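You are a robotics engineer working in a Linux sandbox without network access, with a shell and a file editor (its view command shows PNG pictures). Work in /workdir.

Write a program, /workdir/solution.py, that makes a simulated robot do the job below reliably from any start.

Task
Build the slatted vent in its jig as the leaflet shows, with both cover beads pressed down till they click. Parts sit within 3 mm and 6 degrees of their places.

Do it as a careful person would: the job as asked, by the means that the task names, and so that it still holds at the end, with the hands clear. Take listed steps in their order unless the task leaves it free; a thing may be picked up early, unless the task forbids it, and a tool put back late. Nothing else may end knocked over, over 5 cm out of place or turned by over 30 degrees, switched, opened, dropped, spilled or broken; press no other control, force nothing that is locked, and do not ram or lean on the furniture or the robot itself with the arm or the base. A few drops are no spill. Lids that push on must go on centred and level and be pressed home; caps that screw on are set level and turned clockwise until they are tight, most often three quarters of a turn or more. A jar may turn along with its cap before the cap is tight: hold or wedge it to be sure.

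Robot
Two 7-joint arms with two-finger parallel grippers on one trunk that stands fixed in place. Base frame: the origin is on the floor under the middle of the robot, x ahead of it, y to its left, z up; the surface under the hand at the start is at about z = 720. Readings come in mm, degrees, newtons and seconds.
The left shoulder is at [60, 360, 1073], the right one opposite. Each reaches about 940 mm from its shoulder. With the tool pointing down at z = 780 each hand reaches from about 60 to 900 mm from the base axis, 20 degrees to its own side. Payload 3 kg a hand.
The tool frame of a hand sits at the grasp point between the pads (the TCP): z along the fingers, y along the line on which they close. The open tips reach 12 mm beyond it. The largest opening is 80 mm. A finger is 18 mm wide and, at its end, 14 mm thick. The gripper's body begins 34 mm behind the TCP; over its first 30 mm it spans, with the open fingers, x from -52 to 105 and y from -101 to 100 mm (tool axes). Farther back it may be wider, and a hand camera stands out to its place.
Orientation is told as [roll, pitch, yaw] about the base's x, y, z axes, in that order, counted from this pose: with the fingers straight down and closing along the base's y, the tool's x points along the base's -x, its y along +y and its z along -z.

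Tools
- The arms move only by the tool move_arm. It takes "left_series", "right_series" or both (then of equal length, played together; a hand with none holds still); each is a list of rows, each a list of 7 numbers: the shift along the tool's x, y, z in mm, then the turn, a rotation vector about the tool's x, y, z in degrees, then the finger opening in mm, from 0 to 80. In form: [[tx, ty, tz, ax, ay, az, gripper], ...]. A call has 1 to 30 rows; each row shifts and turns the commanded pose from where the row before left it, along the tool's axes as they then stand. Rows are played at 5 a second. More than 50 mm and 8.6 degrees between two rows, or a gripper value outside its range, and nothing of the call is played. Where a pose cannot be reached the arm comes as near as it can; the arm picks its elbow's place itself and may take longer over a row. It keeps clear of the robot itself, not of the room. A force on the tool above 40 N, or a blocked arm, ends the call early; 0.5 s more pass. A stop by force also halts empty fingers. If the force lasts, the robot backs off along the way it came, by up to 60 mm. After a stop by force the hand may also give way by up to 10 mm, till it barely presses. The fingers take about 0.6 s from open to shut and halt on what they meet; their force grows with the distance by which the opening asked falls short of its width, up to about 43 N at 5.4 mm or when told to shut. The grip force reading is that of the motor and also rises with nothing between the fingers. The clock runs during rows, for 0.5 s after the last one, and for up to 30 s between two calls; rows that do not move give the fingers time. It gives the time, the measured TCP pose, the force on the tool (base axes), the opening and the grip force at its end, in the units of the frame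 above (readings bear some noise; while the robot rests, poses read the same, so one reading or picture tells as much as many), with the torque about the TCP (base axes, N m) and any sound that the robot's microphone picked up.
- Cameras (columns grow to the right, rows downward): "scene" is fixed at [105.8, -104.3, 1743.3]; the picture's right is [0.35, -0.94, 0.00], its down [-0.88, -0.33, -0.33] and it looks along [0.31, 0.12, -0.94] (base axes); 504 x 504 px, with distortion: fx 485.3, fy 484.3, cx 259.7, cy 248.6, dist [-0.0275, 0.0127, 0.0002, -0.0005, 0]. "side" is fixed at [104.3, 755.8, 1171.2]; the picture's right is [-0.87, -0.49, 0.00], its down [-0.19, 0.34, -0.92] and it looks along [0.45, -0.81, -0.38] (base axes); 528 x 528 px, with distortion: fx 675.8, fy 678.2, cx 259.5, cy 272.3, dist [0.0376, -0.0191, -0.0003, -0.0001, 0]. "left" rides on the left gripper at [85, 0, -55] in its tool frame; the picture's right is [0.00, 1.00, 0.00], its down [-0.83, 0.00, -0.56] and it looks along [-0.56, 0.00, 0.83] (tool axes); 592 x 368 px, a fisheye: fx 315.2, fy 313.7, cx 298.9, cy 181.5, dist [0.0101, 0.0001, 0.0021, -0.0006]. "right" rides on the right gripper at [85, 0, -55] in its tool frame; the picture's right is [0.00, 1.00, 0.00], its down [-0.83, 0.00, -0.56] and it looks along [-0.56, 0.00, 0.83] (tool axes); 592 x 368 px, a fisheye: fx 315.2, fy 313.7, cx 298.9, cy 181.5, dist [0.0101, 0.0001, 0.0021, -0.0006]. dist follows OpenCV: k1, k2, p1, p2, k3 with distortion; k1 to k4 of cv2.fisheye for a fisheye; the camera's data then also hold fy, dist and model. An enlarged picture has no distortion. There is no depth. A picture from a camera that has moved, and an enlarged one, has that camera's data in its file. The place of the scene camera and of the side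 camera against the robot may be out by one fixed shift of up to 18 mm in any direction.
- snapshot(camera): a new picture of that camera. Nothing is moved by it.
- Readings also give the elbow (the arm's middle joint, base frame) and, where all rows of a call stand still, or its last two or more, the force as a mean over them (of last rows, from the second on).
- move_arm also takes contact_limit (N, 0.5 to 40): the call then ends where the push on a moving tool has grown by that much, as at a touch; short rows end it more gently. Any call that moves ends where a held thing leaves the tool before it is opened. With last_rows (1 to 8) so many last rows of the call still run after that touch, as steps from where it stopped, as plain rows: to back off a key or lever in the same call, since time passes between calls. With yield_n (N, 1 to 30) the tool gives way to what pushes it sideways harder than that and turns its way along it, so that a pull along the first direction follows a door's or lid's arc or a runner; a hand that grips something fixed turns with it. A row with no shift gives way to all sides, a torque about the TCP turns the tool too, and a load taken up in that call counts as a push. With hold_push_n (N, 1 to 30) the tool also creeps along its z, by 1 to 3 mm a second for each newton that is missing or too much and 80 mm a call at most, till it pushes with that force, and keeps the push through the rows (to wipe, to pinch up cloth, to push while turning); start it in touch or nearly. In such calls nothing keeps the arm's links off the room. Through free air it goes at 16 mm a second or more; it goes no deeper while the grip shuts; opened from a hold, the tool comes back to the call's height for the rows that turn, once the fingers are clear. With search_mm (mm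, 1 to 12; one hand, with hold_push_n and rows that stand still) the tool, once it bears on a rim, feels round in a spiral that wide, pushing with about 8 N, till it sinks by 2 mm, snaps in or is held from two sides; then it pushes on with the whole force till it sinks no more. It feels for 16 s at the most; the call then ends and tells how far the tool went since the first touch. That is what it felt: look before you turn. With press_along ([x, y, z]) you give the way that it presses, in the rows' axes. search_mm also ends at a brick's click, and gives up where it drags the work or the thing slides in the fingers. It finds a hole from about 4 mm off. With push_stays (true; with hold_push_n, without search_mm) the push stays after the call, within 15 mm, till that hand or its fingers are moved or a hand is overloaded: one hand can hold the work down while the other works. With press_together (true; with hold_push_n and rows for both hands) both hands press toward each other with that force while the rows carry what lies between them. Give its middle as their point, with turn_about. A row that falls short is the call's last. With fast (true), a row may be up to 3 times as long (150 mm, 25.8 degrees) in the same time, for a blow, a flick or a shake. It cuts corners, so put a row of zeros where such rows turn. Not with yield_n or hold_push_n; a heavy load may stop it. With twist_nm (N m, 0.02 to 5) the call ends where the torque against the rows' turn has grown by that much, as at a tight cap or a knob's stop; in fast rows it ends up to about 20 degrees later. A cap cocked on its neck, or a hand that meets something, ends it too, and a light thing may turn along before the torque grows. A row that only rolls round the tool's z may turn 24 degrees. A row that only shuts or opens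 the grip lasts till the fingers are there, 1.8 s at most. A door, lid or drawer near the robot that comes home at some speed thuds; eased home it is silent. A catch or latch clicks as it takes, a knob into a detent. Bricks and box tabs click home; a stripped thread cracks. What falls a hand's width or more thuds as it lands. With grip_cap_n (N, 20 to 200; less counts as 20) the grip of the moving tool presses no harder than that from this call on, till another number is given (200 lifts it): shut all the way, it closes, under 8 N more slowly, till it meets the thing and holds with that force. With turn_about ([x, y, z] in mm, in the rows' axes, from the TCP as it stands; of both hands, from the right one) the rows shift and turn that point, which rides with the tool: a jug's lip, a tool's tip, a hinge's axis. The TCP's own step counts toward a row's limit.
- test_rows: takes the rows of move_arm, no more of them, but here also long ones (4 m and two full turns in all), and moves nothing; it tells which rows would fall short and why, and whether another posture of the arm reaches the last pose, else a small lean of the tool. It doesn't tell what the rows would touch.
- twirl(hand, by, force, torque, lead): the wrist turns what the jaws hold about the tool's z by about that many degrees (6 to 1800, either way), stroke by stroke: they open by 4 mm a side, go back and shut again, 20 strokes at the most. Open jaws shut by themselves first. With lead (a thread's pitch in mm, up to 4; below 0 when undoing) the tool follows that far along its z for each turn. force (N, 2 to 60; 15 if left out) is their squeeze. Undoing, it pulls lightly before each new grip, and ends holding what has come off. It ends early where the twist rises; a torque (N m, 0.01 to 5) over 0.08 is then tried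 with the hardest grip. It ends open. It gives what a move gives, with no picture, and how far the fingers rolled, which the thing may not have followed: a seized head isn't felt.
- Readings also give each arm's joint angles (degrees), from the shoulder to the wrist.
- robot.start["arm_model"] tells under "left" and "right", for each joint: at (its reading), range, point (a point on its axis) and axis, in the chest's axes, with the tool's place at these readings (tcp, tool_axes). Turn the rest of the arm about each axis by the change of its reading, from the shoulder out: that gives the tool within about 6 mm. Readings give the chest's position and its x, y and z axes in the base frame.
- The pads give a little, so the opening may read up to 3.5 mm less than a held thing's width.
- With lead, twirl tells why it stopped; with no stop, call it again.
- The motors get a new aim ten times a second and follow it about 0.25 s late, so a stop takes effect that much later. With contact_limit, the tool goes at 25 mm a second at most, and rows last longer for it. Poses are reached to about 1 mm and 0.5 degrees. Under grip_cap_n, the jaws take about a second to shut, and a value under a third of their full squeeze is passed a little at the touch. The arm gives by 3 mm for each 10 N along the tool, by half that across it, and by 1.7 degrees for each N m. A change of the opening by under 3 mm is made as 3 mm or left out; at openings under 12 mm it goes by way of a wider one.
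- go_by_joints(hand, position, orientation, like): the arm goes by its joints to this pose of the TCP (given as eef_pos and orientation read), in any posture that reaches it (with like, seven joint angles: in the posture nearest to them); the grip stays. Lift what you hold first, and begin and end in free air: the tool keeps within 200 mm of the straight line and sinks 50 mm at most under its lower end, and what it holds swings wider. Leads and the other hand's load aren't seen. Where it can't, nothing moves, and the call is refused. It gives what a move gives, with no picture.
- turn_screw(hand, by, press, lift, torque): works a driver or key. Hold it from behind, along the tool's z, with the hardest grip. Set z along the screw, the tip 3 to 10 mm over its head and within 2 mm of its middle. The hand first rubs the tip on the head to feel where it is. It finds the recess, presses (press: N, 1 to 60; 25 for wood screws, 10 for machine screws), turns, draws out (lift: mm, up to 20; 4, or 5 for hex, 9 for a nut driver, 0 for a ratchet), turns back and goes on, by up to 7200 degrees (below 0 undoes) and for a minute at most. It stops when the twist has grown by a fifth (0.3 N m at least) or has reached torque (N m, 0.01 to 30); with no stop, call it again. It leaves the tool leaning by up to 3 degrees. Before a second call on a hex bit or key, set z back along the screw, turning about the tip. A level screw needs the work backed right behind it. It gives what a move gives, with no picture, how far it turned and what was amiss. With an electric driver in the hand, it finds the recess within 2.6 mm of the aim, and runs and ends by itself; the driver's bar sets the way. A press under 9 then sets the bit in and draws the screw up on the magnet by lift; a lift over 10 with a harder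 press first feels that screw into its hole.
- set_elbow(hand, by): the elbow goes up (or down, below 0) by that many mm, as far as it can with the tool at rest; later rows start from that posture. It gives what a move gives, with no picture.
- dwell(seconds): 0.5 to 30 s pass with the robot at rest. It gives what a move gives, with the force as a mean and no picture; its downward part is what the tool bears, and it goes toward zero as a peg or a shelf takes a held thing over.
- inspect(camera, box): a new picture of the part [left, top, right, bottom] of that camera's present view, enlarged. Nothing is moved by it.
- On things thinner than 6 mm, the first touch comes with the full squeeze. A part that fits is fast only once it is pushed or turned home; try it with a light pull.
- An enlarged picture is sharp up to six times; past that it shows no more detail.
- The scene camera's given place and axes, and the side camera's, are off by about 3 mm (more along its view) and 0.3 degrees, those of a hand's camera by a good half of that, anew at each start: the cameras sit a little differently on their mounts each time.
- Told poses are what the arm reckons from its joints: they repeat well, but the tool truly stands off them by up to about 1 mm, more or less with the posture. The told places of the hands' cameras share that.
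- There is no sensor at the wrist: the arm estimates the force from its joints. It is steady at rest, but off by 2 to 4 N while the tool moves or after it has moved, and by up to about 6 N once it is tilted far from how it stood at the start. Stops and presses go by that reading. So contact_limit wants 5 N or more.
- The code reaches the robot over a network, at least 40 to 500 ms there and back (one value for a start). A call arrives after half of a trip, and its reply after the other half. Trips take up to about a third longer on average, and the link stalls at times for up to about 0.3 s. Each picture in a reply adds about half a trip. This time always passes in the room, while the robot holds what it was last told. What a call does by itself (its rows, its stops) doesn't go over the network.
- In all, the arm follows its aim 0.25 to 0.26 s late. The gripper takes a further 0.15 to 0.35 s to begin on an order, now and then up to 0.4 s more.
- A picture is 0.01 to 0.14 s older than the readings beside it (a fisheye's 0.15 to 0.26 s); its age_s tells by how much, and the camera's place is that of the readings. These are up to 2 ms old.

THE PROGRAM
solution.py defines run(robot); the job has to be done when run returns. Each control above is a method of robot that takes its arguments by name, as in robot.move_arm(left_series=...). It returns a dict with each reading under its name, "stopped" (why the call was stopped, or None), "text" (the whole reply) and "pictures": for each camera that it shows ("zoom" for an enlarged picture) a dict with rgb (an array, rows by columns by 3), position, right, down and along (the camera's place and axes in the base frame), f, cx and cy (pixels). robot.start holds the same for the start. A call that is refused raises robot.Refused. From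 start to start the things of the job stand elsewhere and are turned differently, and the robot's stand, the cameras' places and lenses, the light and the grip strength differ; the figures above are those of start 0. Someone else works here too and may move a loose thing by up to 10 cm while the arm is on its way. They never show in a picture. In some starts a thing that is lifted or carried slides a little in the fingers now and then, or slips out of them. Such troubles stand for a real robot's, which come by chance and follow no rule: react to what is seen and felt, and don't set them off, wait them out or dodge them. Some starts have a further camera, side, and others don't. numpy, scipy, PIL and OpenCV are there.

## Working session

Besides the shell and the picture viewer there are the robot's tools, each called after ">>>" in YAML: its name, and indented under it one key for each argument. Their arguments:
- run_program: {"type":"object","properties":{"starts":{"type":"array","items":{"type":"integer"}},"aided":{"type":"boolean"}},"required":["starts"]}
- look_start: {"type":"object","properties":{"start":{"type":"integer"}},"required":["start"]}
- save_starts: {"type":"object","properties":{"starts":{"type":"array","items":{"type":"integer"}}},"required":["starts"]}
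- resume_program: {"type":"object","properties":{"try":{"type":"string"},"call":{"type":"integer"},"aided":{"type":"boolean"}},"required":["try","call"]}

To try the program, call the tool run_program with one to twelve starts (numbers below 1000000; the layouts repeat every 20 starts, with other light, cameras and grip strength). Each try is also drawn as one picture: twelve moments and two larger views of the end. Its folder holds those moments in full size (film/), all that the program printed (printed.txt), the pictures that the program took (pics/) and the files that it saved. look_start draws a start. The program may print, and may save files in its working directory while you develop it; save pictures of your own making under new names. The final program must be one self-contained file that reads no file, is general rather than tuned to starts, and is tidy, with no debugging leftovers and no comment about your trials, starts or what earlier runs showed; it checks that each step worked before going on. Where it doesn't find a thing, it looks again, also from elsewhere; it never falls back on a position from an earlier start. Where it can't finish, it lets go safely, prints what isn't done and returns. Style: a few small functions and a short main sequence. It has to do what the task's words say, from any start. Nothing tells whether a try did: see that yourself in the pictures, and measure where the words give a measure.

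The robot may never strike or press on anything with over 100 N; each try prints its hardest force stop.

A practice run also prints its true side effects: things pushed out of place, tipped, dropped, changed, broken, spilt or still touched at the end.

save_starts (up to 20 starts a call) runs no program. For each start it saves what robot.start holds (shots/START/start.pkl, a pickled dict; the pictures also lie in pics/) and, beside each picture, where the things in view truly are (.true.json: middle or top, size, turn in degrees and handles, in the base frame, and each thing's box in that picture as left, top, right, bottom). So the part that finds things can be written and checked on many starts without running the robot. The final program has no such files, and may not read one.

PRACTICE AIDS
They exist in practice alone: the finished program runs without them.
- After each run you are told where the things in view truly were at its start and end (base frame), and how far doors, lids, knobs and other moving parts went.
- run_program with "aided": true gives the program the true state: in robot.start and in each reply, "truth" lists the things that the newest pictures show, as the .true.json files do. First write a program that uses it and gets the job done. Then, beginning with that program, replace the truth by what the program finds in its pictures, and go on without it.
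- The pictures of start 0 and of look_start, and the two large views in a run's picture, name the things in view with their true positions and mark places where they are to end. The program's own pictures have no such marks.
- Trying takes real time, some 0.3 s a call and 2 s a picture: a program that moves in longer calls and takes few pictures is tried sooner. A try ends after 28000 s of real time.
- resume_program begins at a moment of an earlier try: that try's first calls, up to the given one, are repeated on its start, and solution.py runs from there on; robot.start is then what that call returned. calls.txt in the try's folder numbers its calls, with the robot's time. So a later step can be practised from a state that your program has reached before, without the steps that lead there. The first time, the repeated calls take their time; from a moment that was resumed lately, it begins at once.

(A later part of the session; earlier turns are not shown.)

```bash
cd /workdir/dev; wc -l src/*; cat src/a_head.py src/b_kit.py src/e_job.py
```

```text
   71 src/a_head.py
   70 src/b_kit.py
  143 src/c_see.py
  101 src/c_tilted.py
  129 src/d_arm.py
  408 src/e_job.py
   80 src/z_debug.py
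 1002 total
"""Builds the slatted vent: far stile, two rails, six slats and two cover beads.

Everything is found with the hand cameras, by laying the parts' edges over the picture.
Poses are 4 x 4 matrices in mm and degrees. A part's frame lies in the middle of its top
face with x along it; the jig's frame lies midway between the stiles' top faces, with x
toward the far stile.
"""
from collections import namedtuple
from contextlib import suppress
from functools import cached_property
from itertools import product

import cv2
import numpy as np
from numpy.linalg import inv, norm
from scipy.spatial.transform import Rotation


# ---------------------------------------------------------------- geometry

def pose(at=(0, 0, 0), rpy=(0, 0, 0)):
    T = np.eye(4)
    T[:3, :3] = Rotation.from_euler("xyz", rpy, degrees=True).as_matrix()
    T[:3, 3] = at
    return T


def apply(T, points):
    return np.asarray(points, float) @ T[:3, :3].T + T[:3, 3]


def raised(T, by):
    return pose((0, 0, by)) @ T


def turn_of(T):
    return Rotation.from_matrix(T[:3, :3]).as_rotvec(degrees=True)


def yaw_of(T):
    return np.degrees(np.arctan2(T[1, 0], T[0, 0]))


def line(*corners, z=0.0, longest=4.0):
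    """A run of edges through the corners, cut into short pieces."""
    corners = np.array([(*corner, z)[:3] for corner in corners], float)
    pieces = []
    for a, b in zip(corners, corners[1:]):
        cuts = np.linspace(a, b, int(np.ceil(norm(b - a) / longest)) + 1)
        pieces += zip(cuts, cuts[1:])
    return np.array(pieces)


def oblong(x0, x1, y0, y1, z=0.0):
    return line((x0, y0), (x1, y0), (x1, y1), (x0, y1), (x0, y0), z=z)


def ring(x, y, radius, z=0.0):
    angles = np.arange(9) * np.pi / 4
    return line(*zip(x + radius * np.cos(angles), y + radius * np.sin(angles)), z=z)


def both(edges, mirror):
    return np.vstack([edges, edges * mirror])


def block(T, size):
    """The box that a part of this size fills at the pose T."""
    return T, np.multiply(size, (-0.5, -0.5, -1)), np.multiply(size, (0.5, 0.5, 0))


# ---------------------------------------------------------------- the kit and the hand

TABLE, BOARD, FRAME = 720, 17, 36          # the table's top; heights of the board and the frame
MOUTHS = np.arange(6) * 30 - 88.6          # where the slots open, along a stile
PINS = (-60, 60)
DOWN = pose(rpy=(0, 180, 0))
FAR, NEAR = pose((75, 0, 0), (0, 0, 90)), pose((-75, 0, 0), (0, 0, 90))


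def stile_edges():
    socket = np.array([(5.6, 10), (7.9, -0.3), (-7.9, -0.3), (-5.6, 10)])
    mouth = np.array([(6.3, 10), (6.3, 3), (-6.3, 3.5), (-6.3, 10)])
    cuts = [socket + (108, 0), *(mouth + (x, 0) for x in MOUTHS[::-1]), socket - (108, 0)]
    rim = line((-125, 10), (-125, -10), (125, -10), (125, 10), *np.vstack(cuts), (-125, 10))
    return np.vstack([rim, *(ring(x, 0, 2, 8) for x in PINS)])


def rail_edges():
    half = line((-64.5, -9.2), (64.5, -9.2), (64.5, -5.1), (75, -7.7), (75, 7.7), (64.5, 5.1), (64.5, 9.2))
    return both(half, (-1, -1, 1))


def slat_edges():
    end = np.vstack([line((71.5, -2.4), (71.5, 2.4), longest=1.7), line((71.5, -2), (71.5, 2), z=-35, longest=2)])
    return np.vstack([both(line((-71.5, 3), (71.5, 3)), (1, -1, 1)), both(end, (-1, 1, 1))])


def bead_edges():
    return np.vstack([oblong(-125, 125, -11.1, 11.1), *(ring(x, 0, 3.6) for x in PINS)])


def jig_edges():
    screws = [ring(x, y, 2.6, -23.7) for x, y in ((92, 42), (60, 132.3), (84, 132.3))]
    stops = both(np.vstack([oblong(52.4, 91.6, 126, 138.6, -24), *screws]), (1, -1, 1))
    fence, plate = oblong(85.6, 98.6, -70, 70, -24), oblong(-64, 64, -89.5, 89.5, -32)
    return np.vstack([apply(NEAR, NEAR_STILE), stops, fence, plate])


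def pad_edges(opening):
    """The rims of the finger pads that the hand's camera sees, in the tool's frame."""
    rims = [((9, 9.1, -5.9), (9, 9.1, 6)), ((8, 8, -6.9), (-8, 8, -6.9)),
            ((9, 2.5, 8), (9, 8.1, 8)), ((-9, 2.5, -6.6), (-9, 7, -6.6))]
    return both(np.vstack([line(*rim, longest=2.5) for rim in rims]) + (0, opening / 2, 0), (1, -1, 1))


def hand_blocks(tool, opening):
    finger = [(-0.5, 16, -8, 13), (8, 22, -16, -7), (11, 28, -36, -15)]
    boxes = [((-11, side * (opening / 2 + y0), z0), (11, side * (opening / 2 + y1), z1))
             for side in (-1, 1) for y0, y1, z0, z1 in finger]
    return [(tool, np.array(a), np.array(b)) for a, b in boxes + [((-30, -102, -100), (20, 102, -34))]]


# hold: the TCP over the top face. rests: heights over the table at which the part may stand.
# way: how it goes in, as shifts along and across it and the heights of its two ends. A stile
# and a slat go in with one end first, slide up to that end's stop, and are then laid level.
# marks: edges that tell its top from its bottom when it lies on its side.
Part = namedtuple("Part", "name edges size hold rests way marks", defaults=[()])
STILE = Part("far stile", stile_edges(), (250, 20, 36), -8, (BOARD, 0),
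             [(-3, 2, 15, 28), (-3, 2, 6, 18), (2.5, -2, 6, 18), (2.5, -2, 1, 2), (0, -0.5, -1.5, -1.5)],
             np.vstack([line((x - 2, 0, 0), (x - 2, 0, 8), (x + 2, 0, 8), (x + 2, 0, 0)) for x in PINS]))
RAIL = Part("rail", rail_edges(), (150, 18, 35.5), 0, (BOARD, 0), [(0, 0, 38.5, 38.5), (0, 0, -1, -1)],
            both(np.vstack([both(line((67, 5.7), (75, 7.7), z=z), (1, -1, 1)) for z in (0, -31.5)]), (-1, 1, 1)))
SLAT = Part("slat", slat_edges(), (143, 6, 35), 2, (BOARD, 0),
            [(-3, 0, 14, 23), (-3, 0, 5.5, 15), (1.8, 0, 5.5, 15), (1.8, 0, 2, 4), (0, 0, -1, -1)])
BEAD = Part("cover bead", bead_edges(), (250, 22, 9), 4.5, (BOARD + 12, BOARD, 0), [(0, 0, 8.5, 8.5), (0, 0, -3, -3)])
NEAR_STILE = STILE.edges * (1, -1, 1)
STILES = np.vstack([apply(NEAR, NEAR_STILE), apply(FAR, STILE.edges)])
JIG = jig_edges()


# ---------------------------------------------------------------- the job

Step = namedtuple("Step", "part seat entry supply")    # places in the jig's frame; supply is where to look first
NUDGES = [(0, 0), (0, 0.8), (0, -0.8), (1.2, 0), (-1.2, 0), (2.4, 0), (-2.4, 0)]


def leaflet():
    """The steps in their order. A part is let go at entry; a slat slides home from there."""
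    yield Step(STILE, FAR, FAR, (180, 40))
    for y in (-108, 108):
        yield Step(RAIL, pose((0, y, -0.5)), pose((0, y, -0.5)), (40, -260))
    for y in (*MOUTHS[2::-1], *MOUTHS[:2:-1]):
        seat = pose((0, y + 13.6, -16.4), (40, 0, 0)) @ pose((0, 0, 17.5))
        yield Step(SLAT, seat, pose((0, y + 0.5, 0), (30, 0, 0)) @ pose((0, 0, 26)), (50, 235))
    for stile in (FAR, NEAR):
        yield Step(BEAD, raised(stile, 9), raised(stile, 11), (40, -280))


def way_in(part):
    """The poses through which a part goes to its entry pose, counted from that."""
    length, _, height = part.size
    feet = [pose((x, y, (front + back) / 2 - height), (0, np.degrees((back - front) / length), 0))
            for x, y, front, back in part.way]
    return [foot @ pose((0, 0, height)) for foot in feet]


class Bench:
    """The two arms, the jig, what is built so far, and the place kept for what a hand holds."""

    def __init__(self, robot):
        self.arms = left, right = Arm(robot, "left"), Arm(robot, "right")
        left.partner, right.partner = right, left
        self.jig, self.built, self.taken, self.last_seen = None, [(NEAR, STILE)], None, None

    # ------------------------------------------------------------ finding

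    def blocks(self):
        return [block(self.jig @ seat, part.size) for seat, part in self.built]

    def survey(self, spot, over, blocks=(), yaw=0):
        """A view from above of the bench round a spot."""
        aim = pose((*spot[:2], TABLE + BOARD + FRAME), (0, np.clip((480 - spot[0]) / 6, 0, 28), 0))
        arm = min(self.arms, key=lambda arm: arm.bearing(aim)[0])
        arm.approach(aim @ pose(rpy=(0, 0, yaw)) @ pose((-0.3 * over, 0, over)) @ DOWN, 80)
        if not arm.calibrated:
            arm.calibrate()
        return arm.look(blocks)

    def measure_jig(self, jig, blocks=()):
        """Looks closely at where the jig seems to be, and keeps its pose if it is there."""
        view = self.survey(jig[:2, 3], 140, blocks)
        jig, quality = best_of(view.fit(JIG, jig @ pose((x, y, 0)), (3, 3, 3, 0.1, 0.1, 1))
                               for x, y in product((0, -6, 6), repeat=2))
        if quality > 0.6:
            self.jig = pose(jig[:3, 3], (0, 0, yaw_of(jig)))

    def find_jig(self):
        for spot in ((480, 50), (380, 250), (380, -200), (680, 250), (680, -200), (700, 0), (300, 0)):
            view = self.survey(spot, 300)
            stiles = view.search(NEAR_STILE, np.array([*spot, TABLE + BOARD + FRAME]), 240, range(0, 360, 2))
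            jig, quality = best_of(view.fit(JIG, T @ inv(NEAR), (3, 3, 5, 0.2, 0.2, 2)) for T in stiles)
            if quality > 0.5:
                self.measure_jig(jig)
            if self.jig is not None:
                return
        raise Trouble("the jig is not to be seen")

    def is_built_in(self, T):
        return any((np.abs(apply(inv(self.jig @ seat), T[:3, 3])) < (part.size[0] / 2, 14, 40)).all()
                   for seat, part in self.built)

    def doubt(self, T):
        """Behind the board stands the leaflet, whose drawings look like parts."""
        return 0.18 * (apply(inv(self.jig), T[:3, 3])[0] > 235)

    def spots(self, near):
        """A place, and then the rest of the bench from near to far."""
        grid = [apply(self.jig, (x, y, 0)) for x in (-50, 150) for y in range(-420, 421, 210)]
        return [near, *sorted(grid, key=lambda spot: norm(spot - near))]

    def standing(self, views, part, spot):
        """Poses at which a loose part seems to stand upright round a spot, the likeliest first."""
        fits, shown = [], []
        for rest in part.rests:
            level = self.jig[2, 3] - FRAME - BOARD + rest + part.size[2]
            yaws = range(0, 360 if part is STILE else 180, 2)
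            fits += [fit(views, part.edges, T, (3, 3, 0.2, 0.1, 0.1, 2), part.size)
                     for T in views[0].search(part.edges, np.array([*spot[:2], level]), 200, yaws, 12)]
        for T, quality in sorted(fits, key=lambda fit: -fit[1] - 0.15 * (norm(fit[0][:2, 3] - spot[:2]) < 15)):
            new = all(norm((T - other)[:2, 3]) > 12 for other in shown)
            if new and quality > 0.6 + self.doubt(T) and not self.is_built_in(T):
                shown.append(T)
                if DEBUG is None: log('   SIGHT', part.name, _p(inv(self.jig) @ T).round(), 'q %.2f' % quality, len(views), _truth(T, part.size))  #LOG
        return shown

    def choose_grip(self, step, T):
        """The arm that brings a part at T to its seat most easily, the part's pose as it faces it, and the grip."""
        options = []
        for arm, turn in product(self.arms, (0,) if step.part is STILE else (0, 180)):
            backward = arm.side > 0 and abs(yaw_of(step.seat)) > 45
            grip = pose((0, 0, step.part.hold), (0, 0, 180 * backward)) @ DOWN
            facing = T @ pose(rpy=(0, 0, turn))
            strains = sorted([arm.strain(facing @ grip), arm.strain(self.jig @ step.seat @ grip)], reverse=True)
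            options.append(((strains[0] + 0.1 * strains[1], abs(arm.bearing(facing @ grip)[1])), arm, facing, grip))
        return min(options, key=lambda option: option[0])[1:]

    def look_closely(self, arm, part, T, grip):
        """Hovers over a sighting; gives the part's pose if it is there."""
        arm.approach(raised(T @ grip, 70), max(part.size[1] + 7, 16))
        if not arm.calibrated:
            arm.calibrate()
            arm.go(opening=max(part.size[1] + 7, 16), rest=4)
        view = arm.look(self.blocks())
        starts = [T, *view.search(part.edges, T[:3, 3], 16, yaw_of(T) + np.arange(-8, 9, 2), 3)]
        T, quality = best_of(view.fit(part.edges, start, (3, 3, 0.7, 0.05, 0.05, 2), part.size) for start in starts)
        return pose(T[:3, 3], (0, 0, yaw_of(T))) if quality > 0.6 else None

    def find(self, step):
        """Finds a loose part and brings a hand over it; gives the arm, the part's pose and the grip."""
        for spot in self.spots(self.last_seen):
            for sighting in self.standing([self.survey(spot, 250, self.blocks())], step.part, spot):
                arm, T, grip = self.choose_grip(step, sighting)
                T = self.look_closely(arm, step.part, T, grip)
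                if T is not None:
                    self.last_seen = T[:3, 3]
                    return arm, T, grip
        raise Missing(f"no {step.part.name} is to be seen")

    # ------------------------------------------------------------ fitting

    def pick(self, arm, part, T, grip):
        """Lifts a standing part; gives the tool's pose on it."""
        arm.go(raised(T @ grip, 22 - part.hold))
        arm.settle(raised(T @ grip, 16 - part.hold), 0.8)
        if arm.go(T @ grip, step=8, contact_limit=10):
            raise Trouble(f"the fingers do not get down beside the {part.name}")
        arm.go(opening=0, rest=3)
        self.taken = arm, arm.tool
        view = arm.look()
        T, quality = best_of(view.fit(part.edges, T @ pose((x, 0, z)), (1.5, 1.5, 1, 0.02, 0.08, 1), part.size)
                             for x, z in product((0, -2, 2, -4, 4), (0, -2, 2)))
        if quality < 0.6 or abs(arm.width - part.size[1]) > 4:
            raise Trouble(f"the {part.name} is not in the fingers")
        grip = inv(T) @ arm.tool
        arm.go(raised(arm.tool, 45), step=15)
        return grip

    def sight_grip(self, arm, view, part, grip, pitches=()):
        """Where the tool holds the part now: it may have slid in the fingers, or turned where it caught."""
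        T = arm.tool @ inv(grip)
        same, quality = view.fit(part.edges, T, (0.3, 0.5, 0.3, 0.02, 0.1, 0.5), part.size, (0.5, 0.25))
        slid, slid_quality = best_of(view.fit(part.edges, raised(T, z), (0.3, 0.5, 1.5, 0.02, 0.1, 0.5), part.size)
                                     for z in (0, -3, -6))
        turned = [view.fit(part.edges, T @ pose((0, 0, z), (0, pitch, 0)), (0.1, 0.5, 2, 0.02, 2, 0.5), part.size)
                  for z, pitch in product((3, 0, -3), pitches)]
        T, _ = best_of([(same, quality + 0.13), (slid, slid_quality + 0.08), *turned])
        return inv(T) @ arm.tool

    def sight_jig(self, view):
        """The jig as this view shows it, which takes the arm's own small errors into account."""
        jig, quality = view.fit(STILES, self.jig, (1.5, 1.5, 0.5, 0.05, 0.05, 0.1))
        return jig if len(self.built) > 1 and quality > 0.45 else self.jig

    def insert(self, arm, step, grip):
        """Sets the held part into its place, trying a little to each side where it catches."""
        part, way = step.part, way_in(step.part)
        aside = pose((-35 * np.sign(step.entry[0, 3]) if part is BEAD else 0, 0, 0))
        over = self.jig[2, 3] + 25 + part.size[2] + part.hold
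        arm.travel(self.jig @ aside @ step.entry @ raised(way[0], 4) @ grip, over)
        view = arm.look(self.blocks())
        grip = self.sight_grip(arm, view, part, grip)
        view.blocks.append(block(arm.tool @ inv(grip), part.size))
        entry = self.sight_jig(view) @ step.entry
        for x, y in NUDGES:
            first, *between, last = (entry @ pose((x, y, 0)) @ T @ grip for T in way)
            arm.settle(first)
            if not (between and arm.go(*between, step=2.5, contact_limit=25)):
                arm.go(last, step=2.5, contact_limit=8)
            grip = self.sight_grip(arm, arm.look(self.blocks()), part, grip, (-3, 3, -6, 6))
            ends = apply(inv(entry) @ arm.tool @ inv(grip), [(-part.size[0] / 2, 0, 0), (part.size[0] / 2, 0, 0)])
            if DEBUG is None: log('   ENDS', part.name, ends[:, 2], ends.mean(0)[:2], ends[:, 1])  #LOG
            if ends[:, 2].max() < 2.5:
                return self.let_go(arm)
            arm.go(entry @ way[0] @ grip, step=10)
        raise Trouble(f"the {part.name} does not go in")

    def let_go(self, arm):
        self.taken = None
        arm.let_go()

    def over(self, arm, seat, x, height):
        """The tool upright over a place along a seat."""
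        yaw = yaw_of(self.jig) - 90 * arm.side * (abs(yaw_of(seat)) > 45)
        return pose(apply(self.jig @ seat, (x, 0, 0)) + (0, 0, height), (0, 0, yaw)) @ DOWN

    def press(self, arm, seat, force):
        """Pushes a bead onto its two pins with the shut fingertips."""
        for x in PINS:
            arm.travel(self.over(arm, seat, x, 30), self.jig[2, 3] + 42, opening=0)
            arm.go(self.over(arm, seat, x, -2), step=1.3, contact_limit=force)
            arm.go(self.over(arm, seat, x, 30))

    def is_seated(self, arm, step):
        part, seat = step.part, step.seat
        arm.travel(self.over(arm, seat, 0, 55), 0, opening=60)
        view = arm.look([*self.blocks(), block(self.jig @ seat, part.size)])
        place = self.sight_jig(view) @ seat
        view.blocks.pop()
        slack = (1, 0.03, 2, 0.02, 0.1, 0.05) if part is SLAT else (1, 1, 2, 0.02, 0.1, 0.5)
        T, quality = view.fit(part.edges, place, slack, part.size)
        off = inv(place) @ T
        if DEBUG is None: log('   SEATED', part.name, sys._getframe(1).f_code.co_name, '%.2f' % quality, _vec(off))  #LOG
        return quality > 0.52 and norm(off[:3, 3]) < 3.5 and norm(turn_of(off)) < 3

    def finish(self, arm, step, clicks):
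        """Presses a bead home till it clicks, and checks that a part sits in its place."""
        for force in (24, 32, 36) if step.part is BEAD else ():
            self.press(arm, step.seat, force)
            if arm.clicks + arm.partner.clicks > clicks:
                break
        if not self.is_seated(arm, step):
            raise Trouble(f"the {step.part.name} does not sit in its place")
        if step.part is BEAD and arm.clicks + arm.partner.clicks == clicks:
            print("A cover bead lies flat, but it was not heard to click.")
        self.built.append((step.seat, step.part))

    # ------------------------------------------------------------ putting things right

    def put_down(self):
        """Sets what a hand holds on the place that is kept for it, and lets go."""
        if self.taken:
            arm, place = self.taken
            if arm.width > 3 and norm(arm.tool[:3, 3] - place[:3, 3]) > 3:
                arm.travel(raised(place, 30), self.jig[2, 3] + 75)
                arm.settle(raised(place, 20), 1)
                if not arm.go(raised(place, -10), step=3, contact_limit=8):
                    raise Trouble("nothing is felt to put the part down on")
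            self.let_go(arm)

    def find_fallen(self, part, spot):
        """A part round a spot that neither stands ready to be picked nor sits in a seat."""
        views = [self.survey(spot, 200, self.blocks(), yaw) for yaw in (0, -50, 50)]
        blocks = self.blocks() + [block(T, part.size) for T in self.standing(views, part, spot)]
        found = lying_about(views, part, np.array([*spot[:2], TABLE + 45]), blocks)
        for T, sure in sorted(found, key=lambda fit: -fit[1]):
            rest = T[2, 3] - part.size[2] - (self.jig[2, 3] - FRAME - BOARD)
            ready = T[2, 2] > 0.997 and np.abs(np.subtract(part.rests, rest)).min() < 2.5
            seated = any(norm((self.jig @ step.seat - T)[:3, 3]) < 4 for step in leaflet() if step.part is part)
            clear = depth_in(apply(T, (0, 0, -part.size[2] / 2)), blocks) < -1.5
            if ready or seated:
                blocks.append(block(T, part.size))
            elif clear and sure > (0.54 if part is SLAT else 0.42) + self.doubt(T):
                if DEBUG is None: log('   FOUND', '%.2f' % sure)  #LOG
                return T

    def grips_on(self, face, size, by_end):
        """Ways to grip a box by its uppermost face: the arm, the tool's pose, and the same on the face once shut."""
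        length, width, height = size
        pitch, roll = np.degrees(np.arcsin(face[2, :2]))
        skew, depth, options = np.clip(roll, -20, 20) - roll, min(height, 12) / 2, []
        sink = depth - 1 + abs(np.sin(np.radians(skew))) * width / 2
        lean = pose(rpy=(0, pitch - np.clip(pitch, -12, 12), 0))
        for arm, share in product(self.arms, (0.36, -0.36, 0.18, -0.18, 0.01, -0.01)):
            spot = pose((share * length, 0, -depth))
            hand = lean @ pose((0, 0, 12 - sink), (0, 0, 180 * (share > 0))) @ DOWN
            goal = face @ spot @ pose(rpy=(skew, 0, 0)) @ hand
            strain = max(arm.strain(goal), arm.strain(goal @ pose((0, 0, -150))))
            if strain < 1.01:
                options.append((abs(share) * (-10 if by_end else 10) + strain, arm, goal, spot @ hand))
        return [option[1:] for option in sorted(options, key=lambda option: option[0])]

    def feel_down(self, arm, goal, opening):
        """Lowers the hand toward a pose until it touches something; gives the pose from which it set out."""
        hover = goal @ pose((0, 0, -max(30, self.jig[2, 3] + 35 - goal[2, 3])))
        arm.approach(raised(hover, 15), opening)
        arm.settle(hover, 1)
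        arm.go(goal, step=4, contact_limit=10)
        return hover

    def drag_clear(self, face, size):
        """Drags a part by its uppermost face toward a side on which the shut fingertips find room."""
        for (arm, middle, _), side in product(self.grips_on(face, size, False)[:1], (1, -1)):
            beside = middle @ pose((0, side * (size[1] / 2 + 17), 0))
            self.feel_down(arm, beside, 0)
            if norm((beside - arm.tool)[:3, 3]) < 4:
                self.feel_down(arm, middle, 0)
                if abs(apply(inv(face) @ arm.tool, (0, 0, 12))[2]) < 4:
                    arm.go(rest=4, hold_push_n=10)
                    arm.go(arm.tool @ pose((0, 20 * side, 0)), step=2.5, hold_push_n=10)
                raise Trouble("the fallen part lay too close to something to be gripped")

    def lift_fallen(self, face, size, by_end):
        """Lifts a part that lies anyhow; gives the arm and the tool's pose on its uppermost face, if there is room."""
        blocked = []
        for arm, goal, grip in self.grips_on(face, size, by_end):
            if any(norm(goal[:3, 3] - spot) < 10 for spot in blocked):
                continue
            hover = self.feel_down(arm, goal, size[1] + 11)
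            short = inv(goal) @ arm.tool
            if short[2, 3] > -4 - 15 * abs(face[2, 1]):
                arm.go(opening=0, rest=3)
                self.taken = arm, arm.tool
                if abs(arm.width - size[1]) > 4:
                    raise Trouble("the fallen part is not in the fingers")
                arm.go(hover @ pose((0, 0, -15)), step=10)
                return arm, grip @ short
            blocked.append(goal[:3, 3])
            arm.go(hover)
        self.drag_clear(face, size)
        return None, None

    def hand_over(self, arm, grip, size):
        """Passes a box that is held by one of its sides to the other hand, which takes it by its top."""
        other, end = arm.partner, np.sign(grip[0, 3])
        T = pose((450, 0, TABLE + 190), (-45 * np.sign(grip[1, 2]), 0, 90 * arm.side * end))
        goal = T @ pose((grip[0, 3] - 104 * end, 0, 0), (0, 0, 180 * (end < 0))) @ DOWN
        arm.travel(T @ grip, TABLE + 190)
        arm.settle(T @ grip, 1)
        try:
            other.travel(goal @ pose((40, 0, -50)), 0, opening=80)
            other.settle(goal @ pose((0, 0, -25)), 1)
            other.go(goal, step=8, contact_limit=10)
            other.go(opening=0, rest=3)
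            if abs(other.width - size[1]) > 4:
                raise Trouble("the other hand does not get the part")
        except Trouble:
            other.withdraw()
            raise
        self.keep_place(other, inv(T) @ other.tool, size[2])
        arm.withdraw()

    def keep_place(self, arm, grip, height):
        """Keeps the bare board behind the frame for what the hand holds."""
        places = [self.jig @ pose((160, 0, height - FRAME), (0, 0, yaw)) for yaw in (90, -90)]
        self.taken = arm, min((T @ grip for T in places), key=arm.strain)
        self.last_seen = places[0][:3, 3]

    def stand_up(self, part, spot):
        """Stands a part that has fallen near a spot on the bare board; tells whether one could be had."""
        T = self.find_fallen(part, spot)
        if T is None:
            return False
        up = max(range(4), key=lambda quarters: (T @ face_of(part.size, quarters)[0])[2, 2] + 0.25 * (quarters == 0))
        face, size = face_of(part.size, up)
        arm, grip = self.lift_fallen(T @ face, size, up > 0)
        if not arm:
            return False
        if up > 0 and abs(grip[0, 3]) > 0.3 * size[0] and abs(grip[0, 2]) < 0.07:
            up = int(up == 2)
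            next_face, size = face_of(part.size, up)
            self.hand_over(arm, inv(next_face) @ face @ grip, size)
        else:
            self.keep_place(arm, grip, size[2])
        self.put_down()
        if up > 0:
            raise Trouble(f"the {part.name} still lies on its side")
        return True

    def lowest_hand(self):
        return min((arm.tool[:3, 3] for arm in self.arms), key=lambda at: at[2])

    def recover(self, step, spots):
        """Empties the hands and stands up what has fallen; gives an arm if the part is in its seat after all."""
        self.put_down()
        if len(spots) == 1 and norm((self.lowest_hand() - spots[0])[:2]) > 80:
            spots = [self.lowest_hand(), *spots]
        self.measure_jig(self.jig, self.blocks())
        if any(self.stand_up(step.part, spot) for spot in spots):
            self.measure_jig(self.jig, self.blocks())
            return None
        arm = min(self.arms, key=lambda arm: arm.strain(self.over(arm, step.seat, 0, 55)))
        arm.approach(self.over(arm, step.seat, 0, 55), 60)
        return arm if self.is_seated(arm, step) else None

    # ------------------------------------------------------------ one step of the leaflet

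    def do(self, step):
        """Finds, picks, inserts and checks one part; after any trouble, looks round and tries again."""
        self.last_seen, spots = apply(self.jig, (*step.supply, 0)), []
        clicks = sum(arm.clicks for arm in self.arms)
        for _ in range(8):
            try:
                arm = self.recover(step, spots) if spots else None
                if not arm:
                    arm, T, grip = self.find(step)
                    self.insert(arm, step, self.pick(arm, step.part, T, grip))
                return self.finish(arm, step, clicks)
            except Trouble as trouble:
                print(trouble)
                if isinstance(trouble, Missing) and len(spots) > 1:
                    break
                spots = self.spots(self.last_seen) if isinstance(trouble, Missing) else [self.lowest_hand()]
        raise Trouble(f"a {step.part.name} could not be fitted")


def run(robot):
    bench, steps = Bench(robot), list(leaflet())
    try:
        bench.find_jig()
        for step in steps:
            bench.do(step)
        print("The vent is built.")
    except (Trouble, robot.Refused) as trouble:
        print(f"{trouble}. Not fitted:", ", ".join(step.part.name for step in steps[len(bench.built) - 1:]))
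    for wind_up in (bench.put_down, *(arm.park for arm in bench.arms)):
        with suppress(Trouble, robot.Refused):
            wind_up()
```

```bash
cd /workdir/dev; cat src/c_see.py src/c_tilted.py src/d_arm.py
```

```text
# ---------------------------------------------------------------- seeing

def sample(image, uv):
    return cv2.remap(image, uv.astype(np.float32), None, cv2.INTER_LINEAR, borderMode=cv2.BORDER_REPLICATE)


def sides_of(edges):
    """Sorts pieces of edge into a model's two long sides (0, 1) and its two ends (2, 3)."""
    run, middle = np.abs(edges[:, 1] - edges[:, 0]), edges.mean(1) - edges.mean((0, 1))
    return np.where(run[:, 0] > 5 * norm(run[:, 1:], axis=1), middle[:, 1] > 0, 2 + (middle[:, 0] > 0))


def ways_of(edges):
    run = edges[..., 1, :] - edges[..., 0, :]
    return np.rint(np.arctan2(run[..., 1], run[..., 0]) * 16 / np.pi).astype(int) % 16


def edge_maps(tones, seen=1):
    """How much edge there is at each point of a picture, in each of 16 directions."""
    gy, gx = np.gradient(tones, axis=(0, 1))
    a, b = (gx * gx - gy * gy).sum(2), (2 * gx * gy).sum(2)
    power, near = np.hypot(a, b), np.ones((3, 3))
    scale = seen / (0.3 * (cv2.dilate(power, near) + 0.02 ** 2))
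    ways = (-a * np.cos(turn) - b * np.sin(turn) - 0.7 * power for turn in np.arange(16) * np.pi / 8)
    return [cv2.dilate((np.maximum(way, 0) * scale).astype(np.float32), near) for way in ways]


def fit(views, edges, T, slack, size=None, blurs=(2.0, 1.0, 0.5, 0.25)):
    """Draws a model from the pose T onto the pictures' edges; gives the pose and how well it fits.

    slack tells how far each of the six coordinates may be out. With size, the model hides itself.
    """
    slack, shift = np.array(slack, float), np.zeros(6)
    placed = lambda s: T @ pose(s[:3], s[3:])
    for blur in blurs:
        middles = apply(placed(shift), edges.mean(1))
        shown = [(view, view.sees(middles, [block(placed(shift), size)] if size else [])) for view in views]
        if min(seen.sum() for _, seen in shown) < 12:
            return T, 0.0
        drawn = lambda s: [view.project(apply(placed(s), edges[seen])) for view, seen in shown]
        scale = np.hstack([view.f / norm(middles[seen] - view.eye[:3, 3], axis=1) for view, seen in shown])
        ends, spread = drawn(shift), np.maximum(blur * scale, 0.8)[:, None]
        found = [view.edges_near(run, min(np.ceil(3 * spread.max()) + 2, 60)) for view, run in zip(views, ends)]
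        normal, where, strength = map(np.vstack, zip(*found))
        moved = lambda s: ((np.vstack(drawn(s)) - np.vstack(ends)).mean(1) * normal).sum(1)
        J = np.stack([moved(shift + 0.01 * axis) / 0.01 for axis in np.eye(6)], 1) / spread
        for _ in range(6):
            miss = (where - moved(shift)[:, None]) / spread
            match = strength * np.exp(-miss ** 2 / 2)
            share = match / (match.sum(1, keepdims=True) + 0.15)
            shift += np.linalg.solve(J.T * share.sum(1) @ J + np.diag(slack ** -2),
                                     J.T @ (share * miss).sum(1) - shift / slack ** 2)
    sides, support = np.hstack([sides_of(edges)[seen] for _, seen in shown]), match.max(1)
    if DEBUG is not None: DEBUG.update(ends=np.vstack(ends), sup=support, side=sides, view=np.hstack([[i] * seen.sum() for i, (_, seen) in enumerate(shown)]))  #DBG
    per_side = [(support[sides == side].sum() + 0.6) / ((sides == side).sum() + 1) for side in range(4)]
    return placed(shift), np.prod(per_side) ** 0.25


def best_of(fits):
    return max(fits, key=lambda fit: fit[1])


class View:
    """A picture, the pose of its camera, and the boxes that hide things in it."""

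    def __init__(self, picture, eye, blocks):
        self.tones = cv2.GaussianBlur(np.log(picture["rgb"].astype(np.float32) + 25), (0, 0), 0.8)
        self.f, self.centre = picture["f"], np.array([picture["cx"], picture["cy"]])
        self.eye, self.blocks = eye, blocks

    def project(self, points):
        local = apply(inv(self.eye), points)
        return local[..., :2] / np.maximum(local[..., 2:], 1.0) * self.f + self.centre

    def sees(self, points, blocks=()):
        uv = self.project(points)
        seen = ((uv > 4) & (uv < np.array(self.tones.shape[1::-1]) - 5)).all(-1)
        for T, corner, opposite in [*self.blocks, *blocks]:
            eye = apply(inv(T), self.eye[:3, 3])
            ray = apply(inv(T), points) - eye + 1e-9
            a, b = (corner - eye) / ray, (opposite - eye) / ray
            seen &= np.minimum(a, b).max(-1) > np.minimum(np.maximum(a, b).min(-1), 0.995)
        return seen

    def edges_near(self, ends, reach):
        """For each piece: its normal in the picture, and place and strength of the edges beside it."""
        along = ends[:, 1] - ends[:, 0]
        normal = along[:, ::-1] * (1, -1) / (norm(along, axis=1, keepdims=True) + 1e-9)
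        offsets = np.arange(-reach, reach + 0.1, 0.5)
        spots = ends[:, None, 0] + along[:, None] * np.linspace(0.1, 0.9, 7)[:, None]
        uv = spots[:, :, None] + normal[:, None, None] * offsets[:, None]
        profile = sample(self.tones, uv.reshape(-1, len(offsets), 2)).reshape(len(ends), 7, -1, 3).mean(1)
        slope = norm(profile[:, 3:] - profile[:, :-3], axis=2) / 1.5
        before, here, after = slope[:, :-2], slope[:, 1:-1], slope[:, 2:]
        peak = (here > before) & (here >= after)
        where = offsets[1:-4] + 0.75 + 0.25 * (before - after) / np.minimum(before - 2 * here + after, -1e-9)
        return normal, np.where(peak, where, 0), peak * here ** 2 / (here ** 2 + 0.02 ** 2)

    def fit(self, *model, **options):
        return fit([self], *model, **options)

    @cached_property
    def maps(self):
        return np.array([cv2.GaussianBlur(cv2.dilate(m, np.ones((2, 2))), (0, 0), 0.8) for m in edge_maps(self.tones)])

    def backing(self, edges, shifts=0):
        """How well the picture bears out each piece of edge, from 0 to 1."""
        u, v = np.moveaxis(np.rint(self.project(edges.mean(-2) + shifts)).astype(int), -1, 0)
        _, rows, columns = self.maps.shape
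        return self.maps[ways_of(self.project(edges)), v.clip(0, rows - 1), u.clip(0, columns - 1)]

    def segments(self):
        """The straight edges in the picture, as the rays to their two ends, each one unit of height long."""
        grey = cv2.normalize(self.tones.mean(2), None, 0, 255, cv2.NORM_MINMAX, cv2.CV_8U)
        ends = (cv2.createLineSegmentDetector().detect(grey)[0].reshape(-1, 2, 2) - self.centre) / self.f
        rays = np.dstack([ends, np.ones(ends.shape[:2])]) @ self.eye[:3, :3].T
        return rays / rays[..., 2:]

    def search(self, edges, middle, radius, yaws, count=8):
        """The likeliest level poses of a model's top outline within radius of a point, at its height."""
        top = edges[(edges[..., 2] == 0).all(1)]
        sides, margin, span = sides_of(top), int(norm(top, axis=2).max()) + 1, 2 * radius + 1
        steps = np.arange(-radius - margin, radius + margin + 1.0)
        plane = np.dstack([*np.meshgrid(steps, steps), np.zeros((len(steps),) * 2)]) + middle
        seen = cv2.resize(self.sees(plane[::4, ::4]).astype(np.float32), plane.shape[:2])
        maps = edge_maps(cv2.GaussianBlur(sample(self.tones, self.project(plane)), (0, 0), 0.6), seen)
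        best, best_yaw = np.zeros((2, radius + 1, radius + 1))
        for yaw in yaws:
            turned = apply(pose(rpy=(0, 0, yaw)), top)
            spots = np.rint(turned.mean(1)).astype(int) + margin
            sums = np.zeros((4, *best.shape), np.float32)
            for side, way, (x, y, _) in zip(sides, ways_of(turned), spots):
                sums[side] += maps[way][y:y + span:2, x:x + span:2]
            score = (sums / np.bincount(sides)[:, None, None] + [[[0]], [[0]], [[0.4]], [[0.4]]]).prod(0)
            best_yaw[score > best], best = yaw, np.maximum(best, score)
        found = []
        for _ in range(count):
            y, x = np.unravel_index(best.argmax(), best.shape)
            found.append(pose(middle + (2 * x - radius, 2 * y - radius, 0), (0, 0, best_yaw[y, x])))
            cv2.circle(best, (int(x), int(y)), 3, 0, -1)
        return found


# ---------------------------------------------------------------- finding a part that has fallen

def box_edges(size, longest):
    x, y, z = np.divide(size, (2, 2, 1))
    runs = [line((-x, b, c), (x, b, c), longest=3 * longest) for b in (-y, y) for c in (0, -z)]
    ends = [line((a, -y, 0), (a, y, 0), (a, y, -z), (a, -y, -z), (a, -y, 0), longest=longest) for a in (-x, x)]
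    return np.vstack(runs + ends)


def depth_in(points, blocks):
    """How deep the points reach into any of the boxes; below zero, how far they keep clear."""
    return max(np.minimum(apply(inv(T), points) - a, b - apply(inv(T), points)).min(-1).max() for T, a, b in blocks)


def lines_in(views, middle, radius):
    """Straight edges in space round a point: those of each picture, at the depths that the others bear out."""
    heights = np.array([(z - rise, z + rise) for z in range(TABLE, TABLE + 110, 2) for rise in range(-40, 41)], float)
    for view in views:
        eye = view.eye[:3, 3]
        for rays in view.segments():
            a, b = eye + rays * (middle[2] - eye[2])
            if norm(b - a) < 35 or norm((a + b) / 2 - middle) > radius:
                continue
            ends = eye + rays * (heights[np.abs(np.diff(heights)[:, 0]) < 0.8 * norm(b - a), :, None] - eye[2])
            cuts = np.linspace(ends[:, 0], ends[:, 1], 8, axis=1)
            pieces = np.stack([cuts[:, :-1], cuts[:, 1:]], 2)
            score = np.mean([other.backing(pieces).mean(1) for other in views if other is not view], 0)
            for _ in range(2):
                best = ends[score.argmax()]
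                if score.max() > 0.55:
                    yield best
                score[norm(ends - best, axis=2).max(1) < 7] = 0


def box_along(views, a, b, size):
    """The likeliest pose of a box that has one of its long edges on the line from a to b, and its score."""
    edges, half = box_edges(size, 9), np.divide(size, 2)
    centred = edges.mean(1) + half * (0, 0, 1)
    faces = np.sign(centred) * np.isclose(np.abs(centred), half)
    sides = np.array([(1, 1, 0, 0), (1, 1, 0, 0), (0, 0, 1, 0), (0, 0, 0, 1.0)])[sides_of(edges)]
    along, play = (b - a) / norm(b - a), max(half[0] - norm(b - a) / 2, 0) + 2
    heading = pose(rpy=(0, -np.degrees(np.arcsin(along[2])), np.degrees(np.arctan2(along[1], along[0]))))
    rolls = Rotation.from_euler("zx", list(product((0, 180), range(0, 360, 6))), degrees=True)
    turns = heading[:3, :3] @ rolls.as_matrix()
    origins = (a + b) / 2 - turns[:, :, 1] * half[1]
    slides = np.arange(-play, play, 3)[:, None] * along
    placed = np.einsum("tij,pej->tpei", turns, edges) + origins[:, None, None]
    score = 1
    for view in views:
        eye = np.einsum("tji,tj->ti", turns, view.eye[:3, 3] - origins) + half * (0, 0, 1)
        seen = (faces * eye[:, None] > half).any(-1)[:, None]
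        backing = view.backing(placed[:, None], slides[:, None]) * seen
        score = score * (backing @ sides / (seen @ sides).clip(1) + 0.1).prod(-1)
    turn, slide = np.unravel_index(score.argmax(), score.shape)
    T = pose(origins[turn] + slides[slide])
    T[:3, :3] = turns[turn]
    return T, score.max() ** (0.25 / len(views)) - 0.1


def face_of(size, quarters):
    """The pose on a part of the face so many quarter turns round from its top, and its size counted from there."""
    turned = (size[0], size[2], size[1]) if quarters % 2 else size
    return pose((0, 0, -size[2] / 2), (90 * quarters, 0, 0)) @ pose((0, 0, turned[2] / 2)), turned


def top_up(views, part, T):
    """Turns a box over if the part's marks ask for it, and shifts it if a shoulder was taken for an end."""
    poses = [(T @ pose((x, 0, 0)) @ face_of(part.size, quarters)[0], x)
             for x, quarters in product((0, -10.5, 10.5), (0, 2))]
    shown = lambda T: np.mean([view.backing(apply(T, part.marks)) for view in views]) if len(part.marks) else 0
    return best_of((T, shown(T) + 0.15 * T[2, 2] - 0.01 * abs(x)) for T, x in poses)[0]


def sureness(views, part, T):
    """How well the pictures show a part at a pose: its edges all round, and plain wood between them."""
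    length, _, height = part.size
    core = [line((-0.42 * length, 0), (0.42 * length, 0), z=-share * height)[:, 0] for share in (0.25, 0.5, 0.75)]
    edges, shares, patchiness = box_edges(part.size, 3), [], []
    for view in views:
        seen, backing = view.sees(apply(T, edges.mean(1)), [block(T, part.size)]), view.backing(apply(T, edges))
        sides = [seen & (sides_of(edges).clip(1) == side) for side in (1, 1, 2, 3)]
        shares += [(backing[side].sum() + 0.6) / (side.sum() + 1) + 0.1 for side in sides]
        tones = sample(view.tones, view.project(apply(T, core)))
        patchiness += list(norm(tones - np.median(tones, 1, keepdims=True), axis=2)[view.sees(apply(T, core))])
    if DEBUG is not None: DEBUG.update(patch=np.mean(patchiness or [1]))  #DBG
    return (np.prod(shares) ** (1 / len(shares)) - 0.1) * (part is STILE or np.mean(patchiness or [1]) < 0.17)


def lying_about(views, part, middle, blocks):
    """Poses at which parts of one kind may lie round a point, clear of the boxes, and how sure each is."""
    edges, (length, _, height) = box_edges(part.size, 3), part.size
    axis = line((-0.4 * length, 0), (0.4 * length, 0), z=-height / 2)
    waist = edges[np.abs(edges[..., 0]) < 0.42 * length]
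    lines = [ends for ends in lines_in(views, middle, 160) if max(-depth_in(end, blocks) for end in ends) > 2.5]
    for T, score in sorted((box_along(views, *ends, part.size) for ends in lines), key=lambda box: -box[1])[:60]:
        T, _ = fit(views, edges, T, (3, 3, 3, 5, 3, 2), part.size, (2, 1, 0.5, 0.3))
        overlap = max(depth_in(apply(T, waist), blocks), TABLE - apply(T, edges)[..., 2].min())
        if overlap < 3.5 and depth_in(apply(T, axis), blocks) < -1.5:
            yield top_up(views, part, T), score * sureness(views, part, T)


# ---------------------------------------------------------------- moving

class Trouble(Exception):
    """A step has not gone as it should."""


class Missing(Trouble):
    """A part is nowhere to be seen."""


def rows_between(a, b, step):
    move = inv(a) @ b
    shift, turn = move[:3, 3], turn_of(move)
    count = int(np.ceil(max(norm(shift) / step, norm(turn) / 8, 1)))
    return [[*Rotation.from_rotvec(-turn * i / count, degrees=True).apply(shift / count), *turn / count]
            for i in range(count)]


class Arm:
    """One arm, with its gripper and its camera."""

    def __init__(self, robot, hand):
        self.robot, self.hand, self.side = robot, hand, 1 if hand == "left" else -1
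        self.opening, self.clicks, self.calibrated, self.partner = 80, 0, False, None
        self.read(robot.start)
        eye, picture = np.eye(4), robot.start["pictures"][hand]
        eye[:3] = np.transpose([picture[key] for key in ("right", "down", "along", "position")])
        self.mount = inv(self.tool) @ eye

    def read(self, reply):
        self.tool = pose(reply[self.hand + "_eef_pos"], reply[self.hand + "_orientation"]) @ DOWN
        self.width = reply[self.hand + "_gripper_width"]
        self.clicks += any(word in str(reply.get("heard")) for word in ("snap", "click"))

    def go(self, *goals, opening=None, step=40, rest=0, **limits):
        """Moves the tool through the goals; tells whether a touch ended the move."""
        self.opening = self.opening if opening is None else opening
        rows = [row for a, b in zip((self.tool, *goals), goals) for row in rows_between(a, b, step)]
        rows = [[float(value) for value in (*row, self.opening)] for row in rows + [[0] * 6] * rest]
        for first in range(0, len(rows), 30):
            reply = self.robot.move_arm(**{self.hand + "_series": rows[first:first + 30]}, **limits)
            self.read(reply)
            if reply["stopped"] and (not limits or "left the tool" in reply["stopped"]):
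                raise Trouble(f"{self.hand} arm stopped: {reply['stopped']}")
            if reply["stopped"]:
                return True
        return False

    def bearing(self, T):
        """Distance of a tool pose from the shoulder, and its yaw counted from the wrist's middle."""
        x, y = T[0, 3] - 60, T[1, 3] - 360 * self.side
        twist = yaw_of(T @ DOWN) - np.degrees(np.arctan2(y, x)) + 45 * self.side
        return np.hypot(x, y), (twist + 180) % 360 - 180

    def strain(self, T):
        """How much of the arm's reach or of its wrist's travel a tool pose takes up."""
        reach, twist = self.bearing(T)
        return max(reach / 790, 295 / reach, abs(twist) / 164)

    def travel(self, goal, over, **options):
        """Goes up to a height, across, and down to the goal, turning the way that the wrist allows."""
        start, end = (raised(T, max(0, over - T[2, 3])) for T in (self.tool, goal))
        turn = (yaw_of(end @ DOWN) - yaw_of(start @ DOWN) + 180) % 360 - 180
        turn += 360 * round((self.bearing(end)[1] - self.bearing(start)[1] - turn) / 360)
        midway = pose((start[:3, 3] + end[:3, 3]) / 2, (0, 0, yaw_of(start @ DOWN) + turn / 2)) @ DOWN
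        self.go(start, midway, end, goal, rest=2, **options)

    def settle(self, goal, within=0.5):
        """Creeps up on a pose until the ends of what the hand holds stand where they should."""
        ends = [(-70, 0, 30), (70, 0, 30)]
        for share in (1, 0.6, 0.6, 0.6, 0.6):
            move = inv(self.tool) @ goal
            self.go(self.tool @ pose(move[:3, 3] * share, turn_of(move) * share))
            miss = norm((apply(inv(goal) @ self.tool, ends) - ends)[:, :2], axis=1).max()
            if miss < within:
                break
        if miss > 3:
            raise Trouble(f"{self.hand} arm falls {miss:.0f} mm short")

    def swing(self, goal):
        """Takes the empty hand to a pose high over the bench, and unwinds the arm on the way."""
        self.go(raised(self.tool, max(0, TABLE + 200 - self.tool[2, 3])))
        angles = Rotation.from_matrix((goal @ DOWN)[:3, :3]).as_euler("xyz", degrees=True)
        try:
            self.read(self.robot.go_by_joints(hand=self.hand, position=goal[:3, 3].tolist(),
                                              orientation=angles.tolist(), like=[0, 0, 0, 130, 0, 50, 0]))
        except self.robot.Refused:
            self.travel(goal, 0)

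    def park(self):
        spot = pose((430, 570 * self.side, TABLE + 290)) @ DOWN
        if norm(self.tool[:3, 3] - spot[:3, 3]) > 20:
            self.swing(spot)

    def approach(self, goal, opening):
        """Brings the empty hand down to a pose, with the other arm out of the way."""
        self.partner.park()
        self.swing(raised(goal, max(0, TABLE + 200 - goal[2, 3])))
        self.go(goal, opening=opening, rest=3)

    def let_go(self):
        self.go(opening=min(max(self.width + 13, 20), 80), rest=3)
        self.go(self.tool @ pose((0, 0, -22)), step=15)

    def withdraw(self):
        """Lets go of the end of a part that the other hand holds, and makes way."""
        self.let_go()
        self.go(self.tool @ pose((80, 0, -30)))
        self.park()

    def look(self, blocks=()):
        picture = self.robot.inspect(camera=self.hand, box=[112, 0, 480, 368])["pictures"]["zoom"]
        return View(picture, self.tool @ self.mount, [*hand_blocks(self.tool, self.width), *blocks])

    def calibrate(self):
        """Learns how the camera sits on the hand from where it sees the finger pads."""
        for opening in (80, 55, 30):
            self.go(opening=opening, rest=4)
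            view = self.look()
            view.blocks = []
            pads, slack = pad_edges(self.width), (3, 3, 3, 0.17, 0.17, 0.17)
            seen, quality = best_of(view.fit(pads, self.tool @ pose(shift), slack)
                                    for shift in product(range(-6, 7, 3), range(-6, 7, 2), range(-6, 7, 3)))
            if quality > 0.78:
                self.mount, self.calibrated = inv(seen) @ view.eye, True
                return
        raise Trouble(f"the {self.hand} camera does not show the fingers")
```

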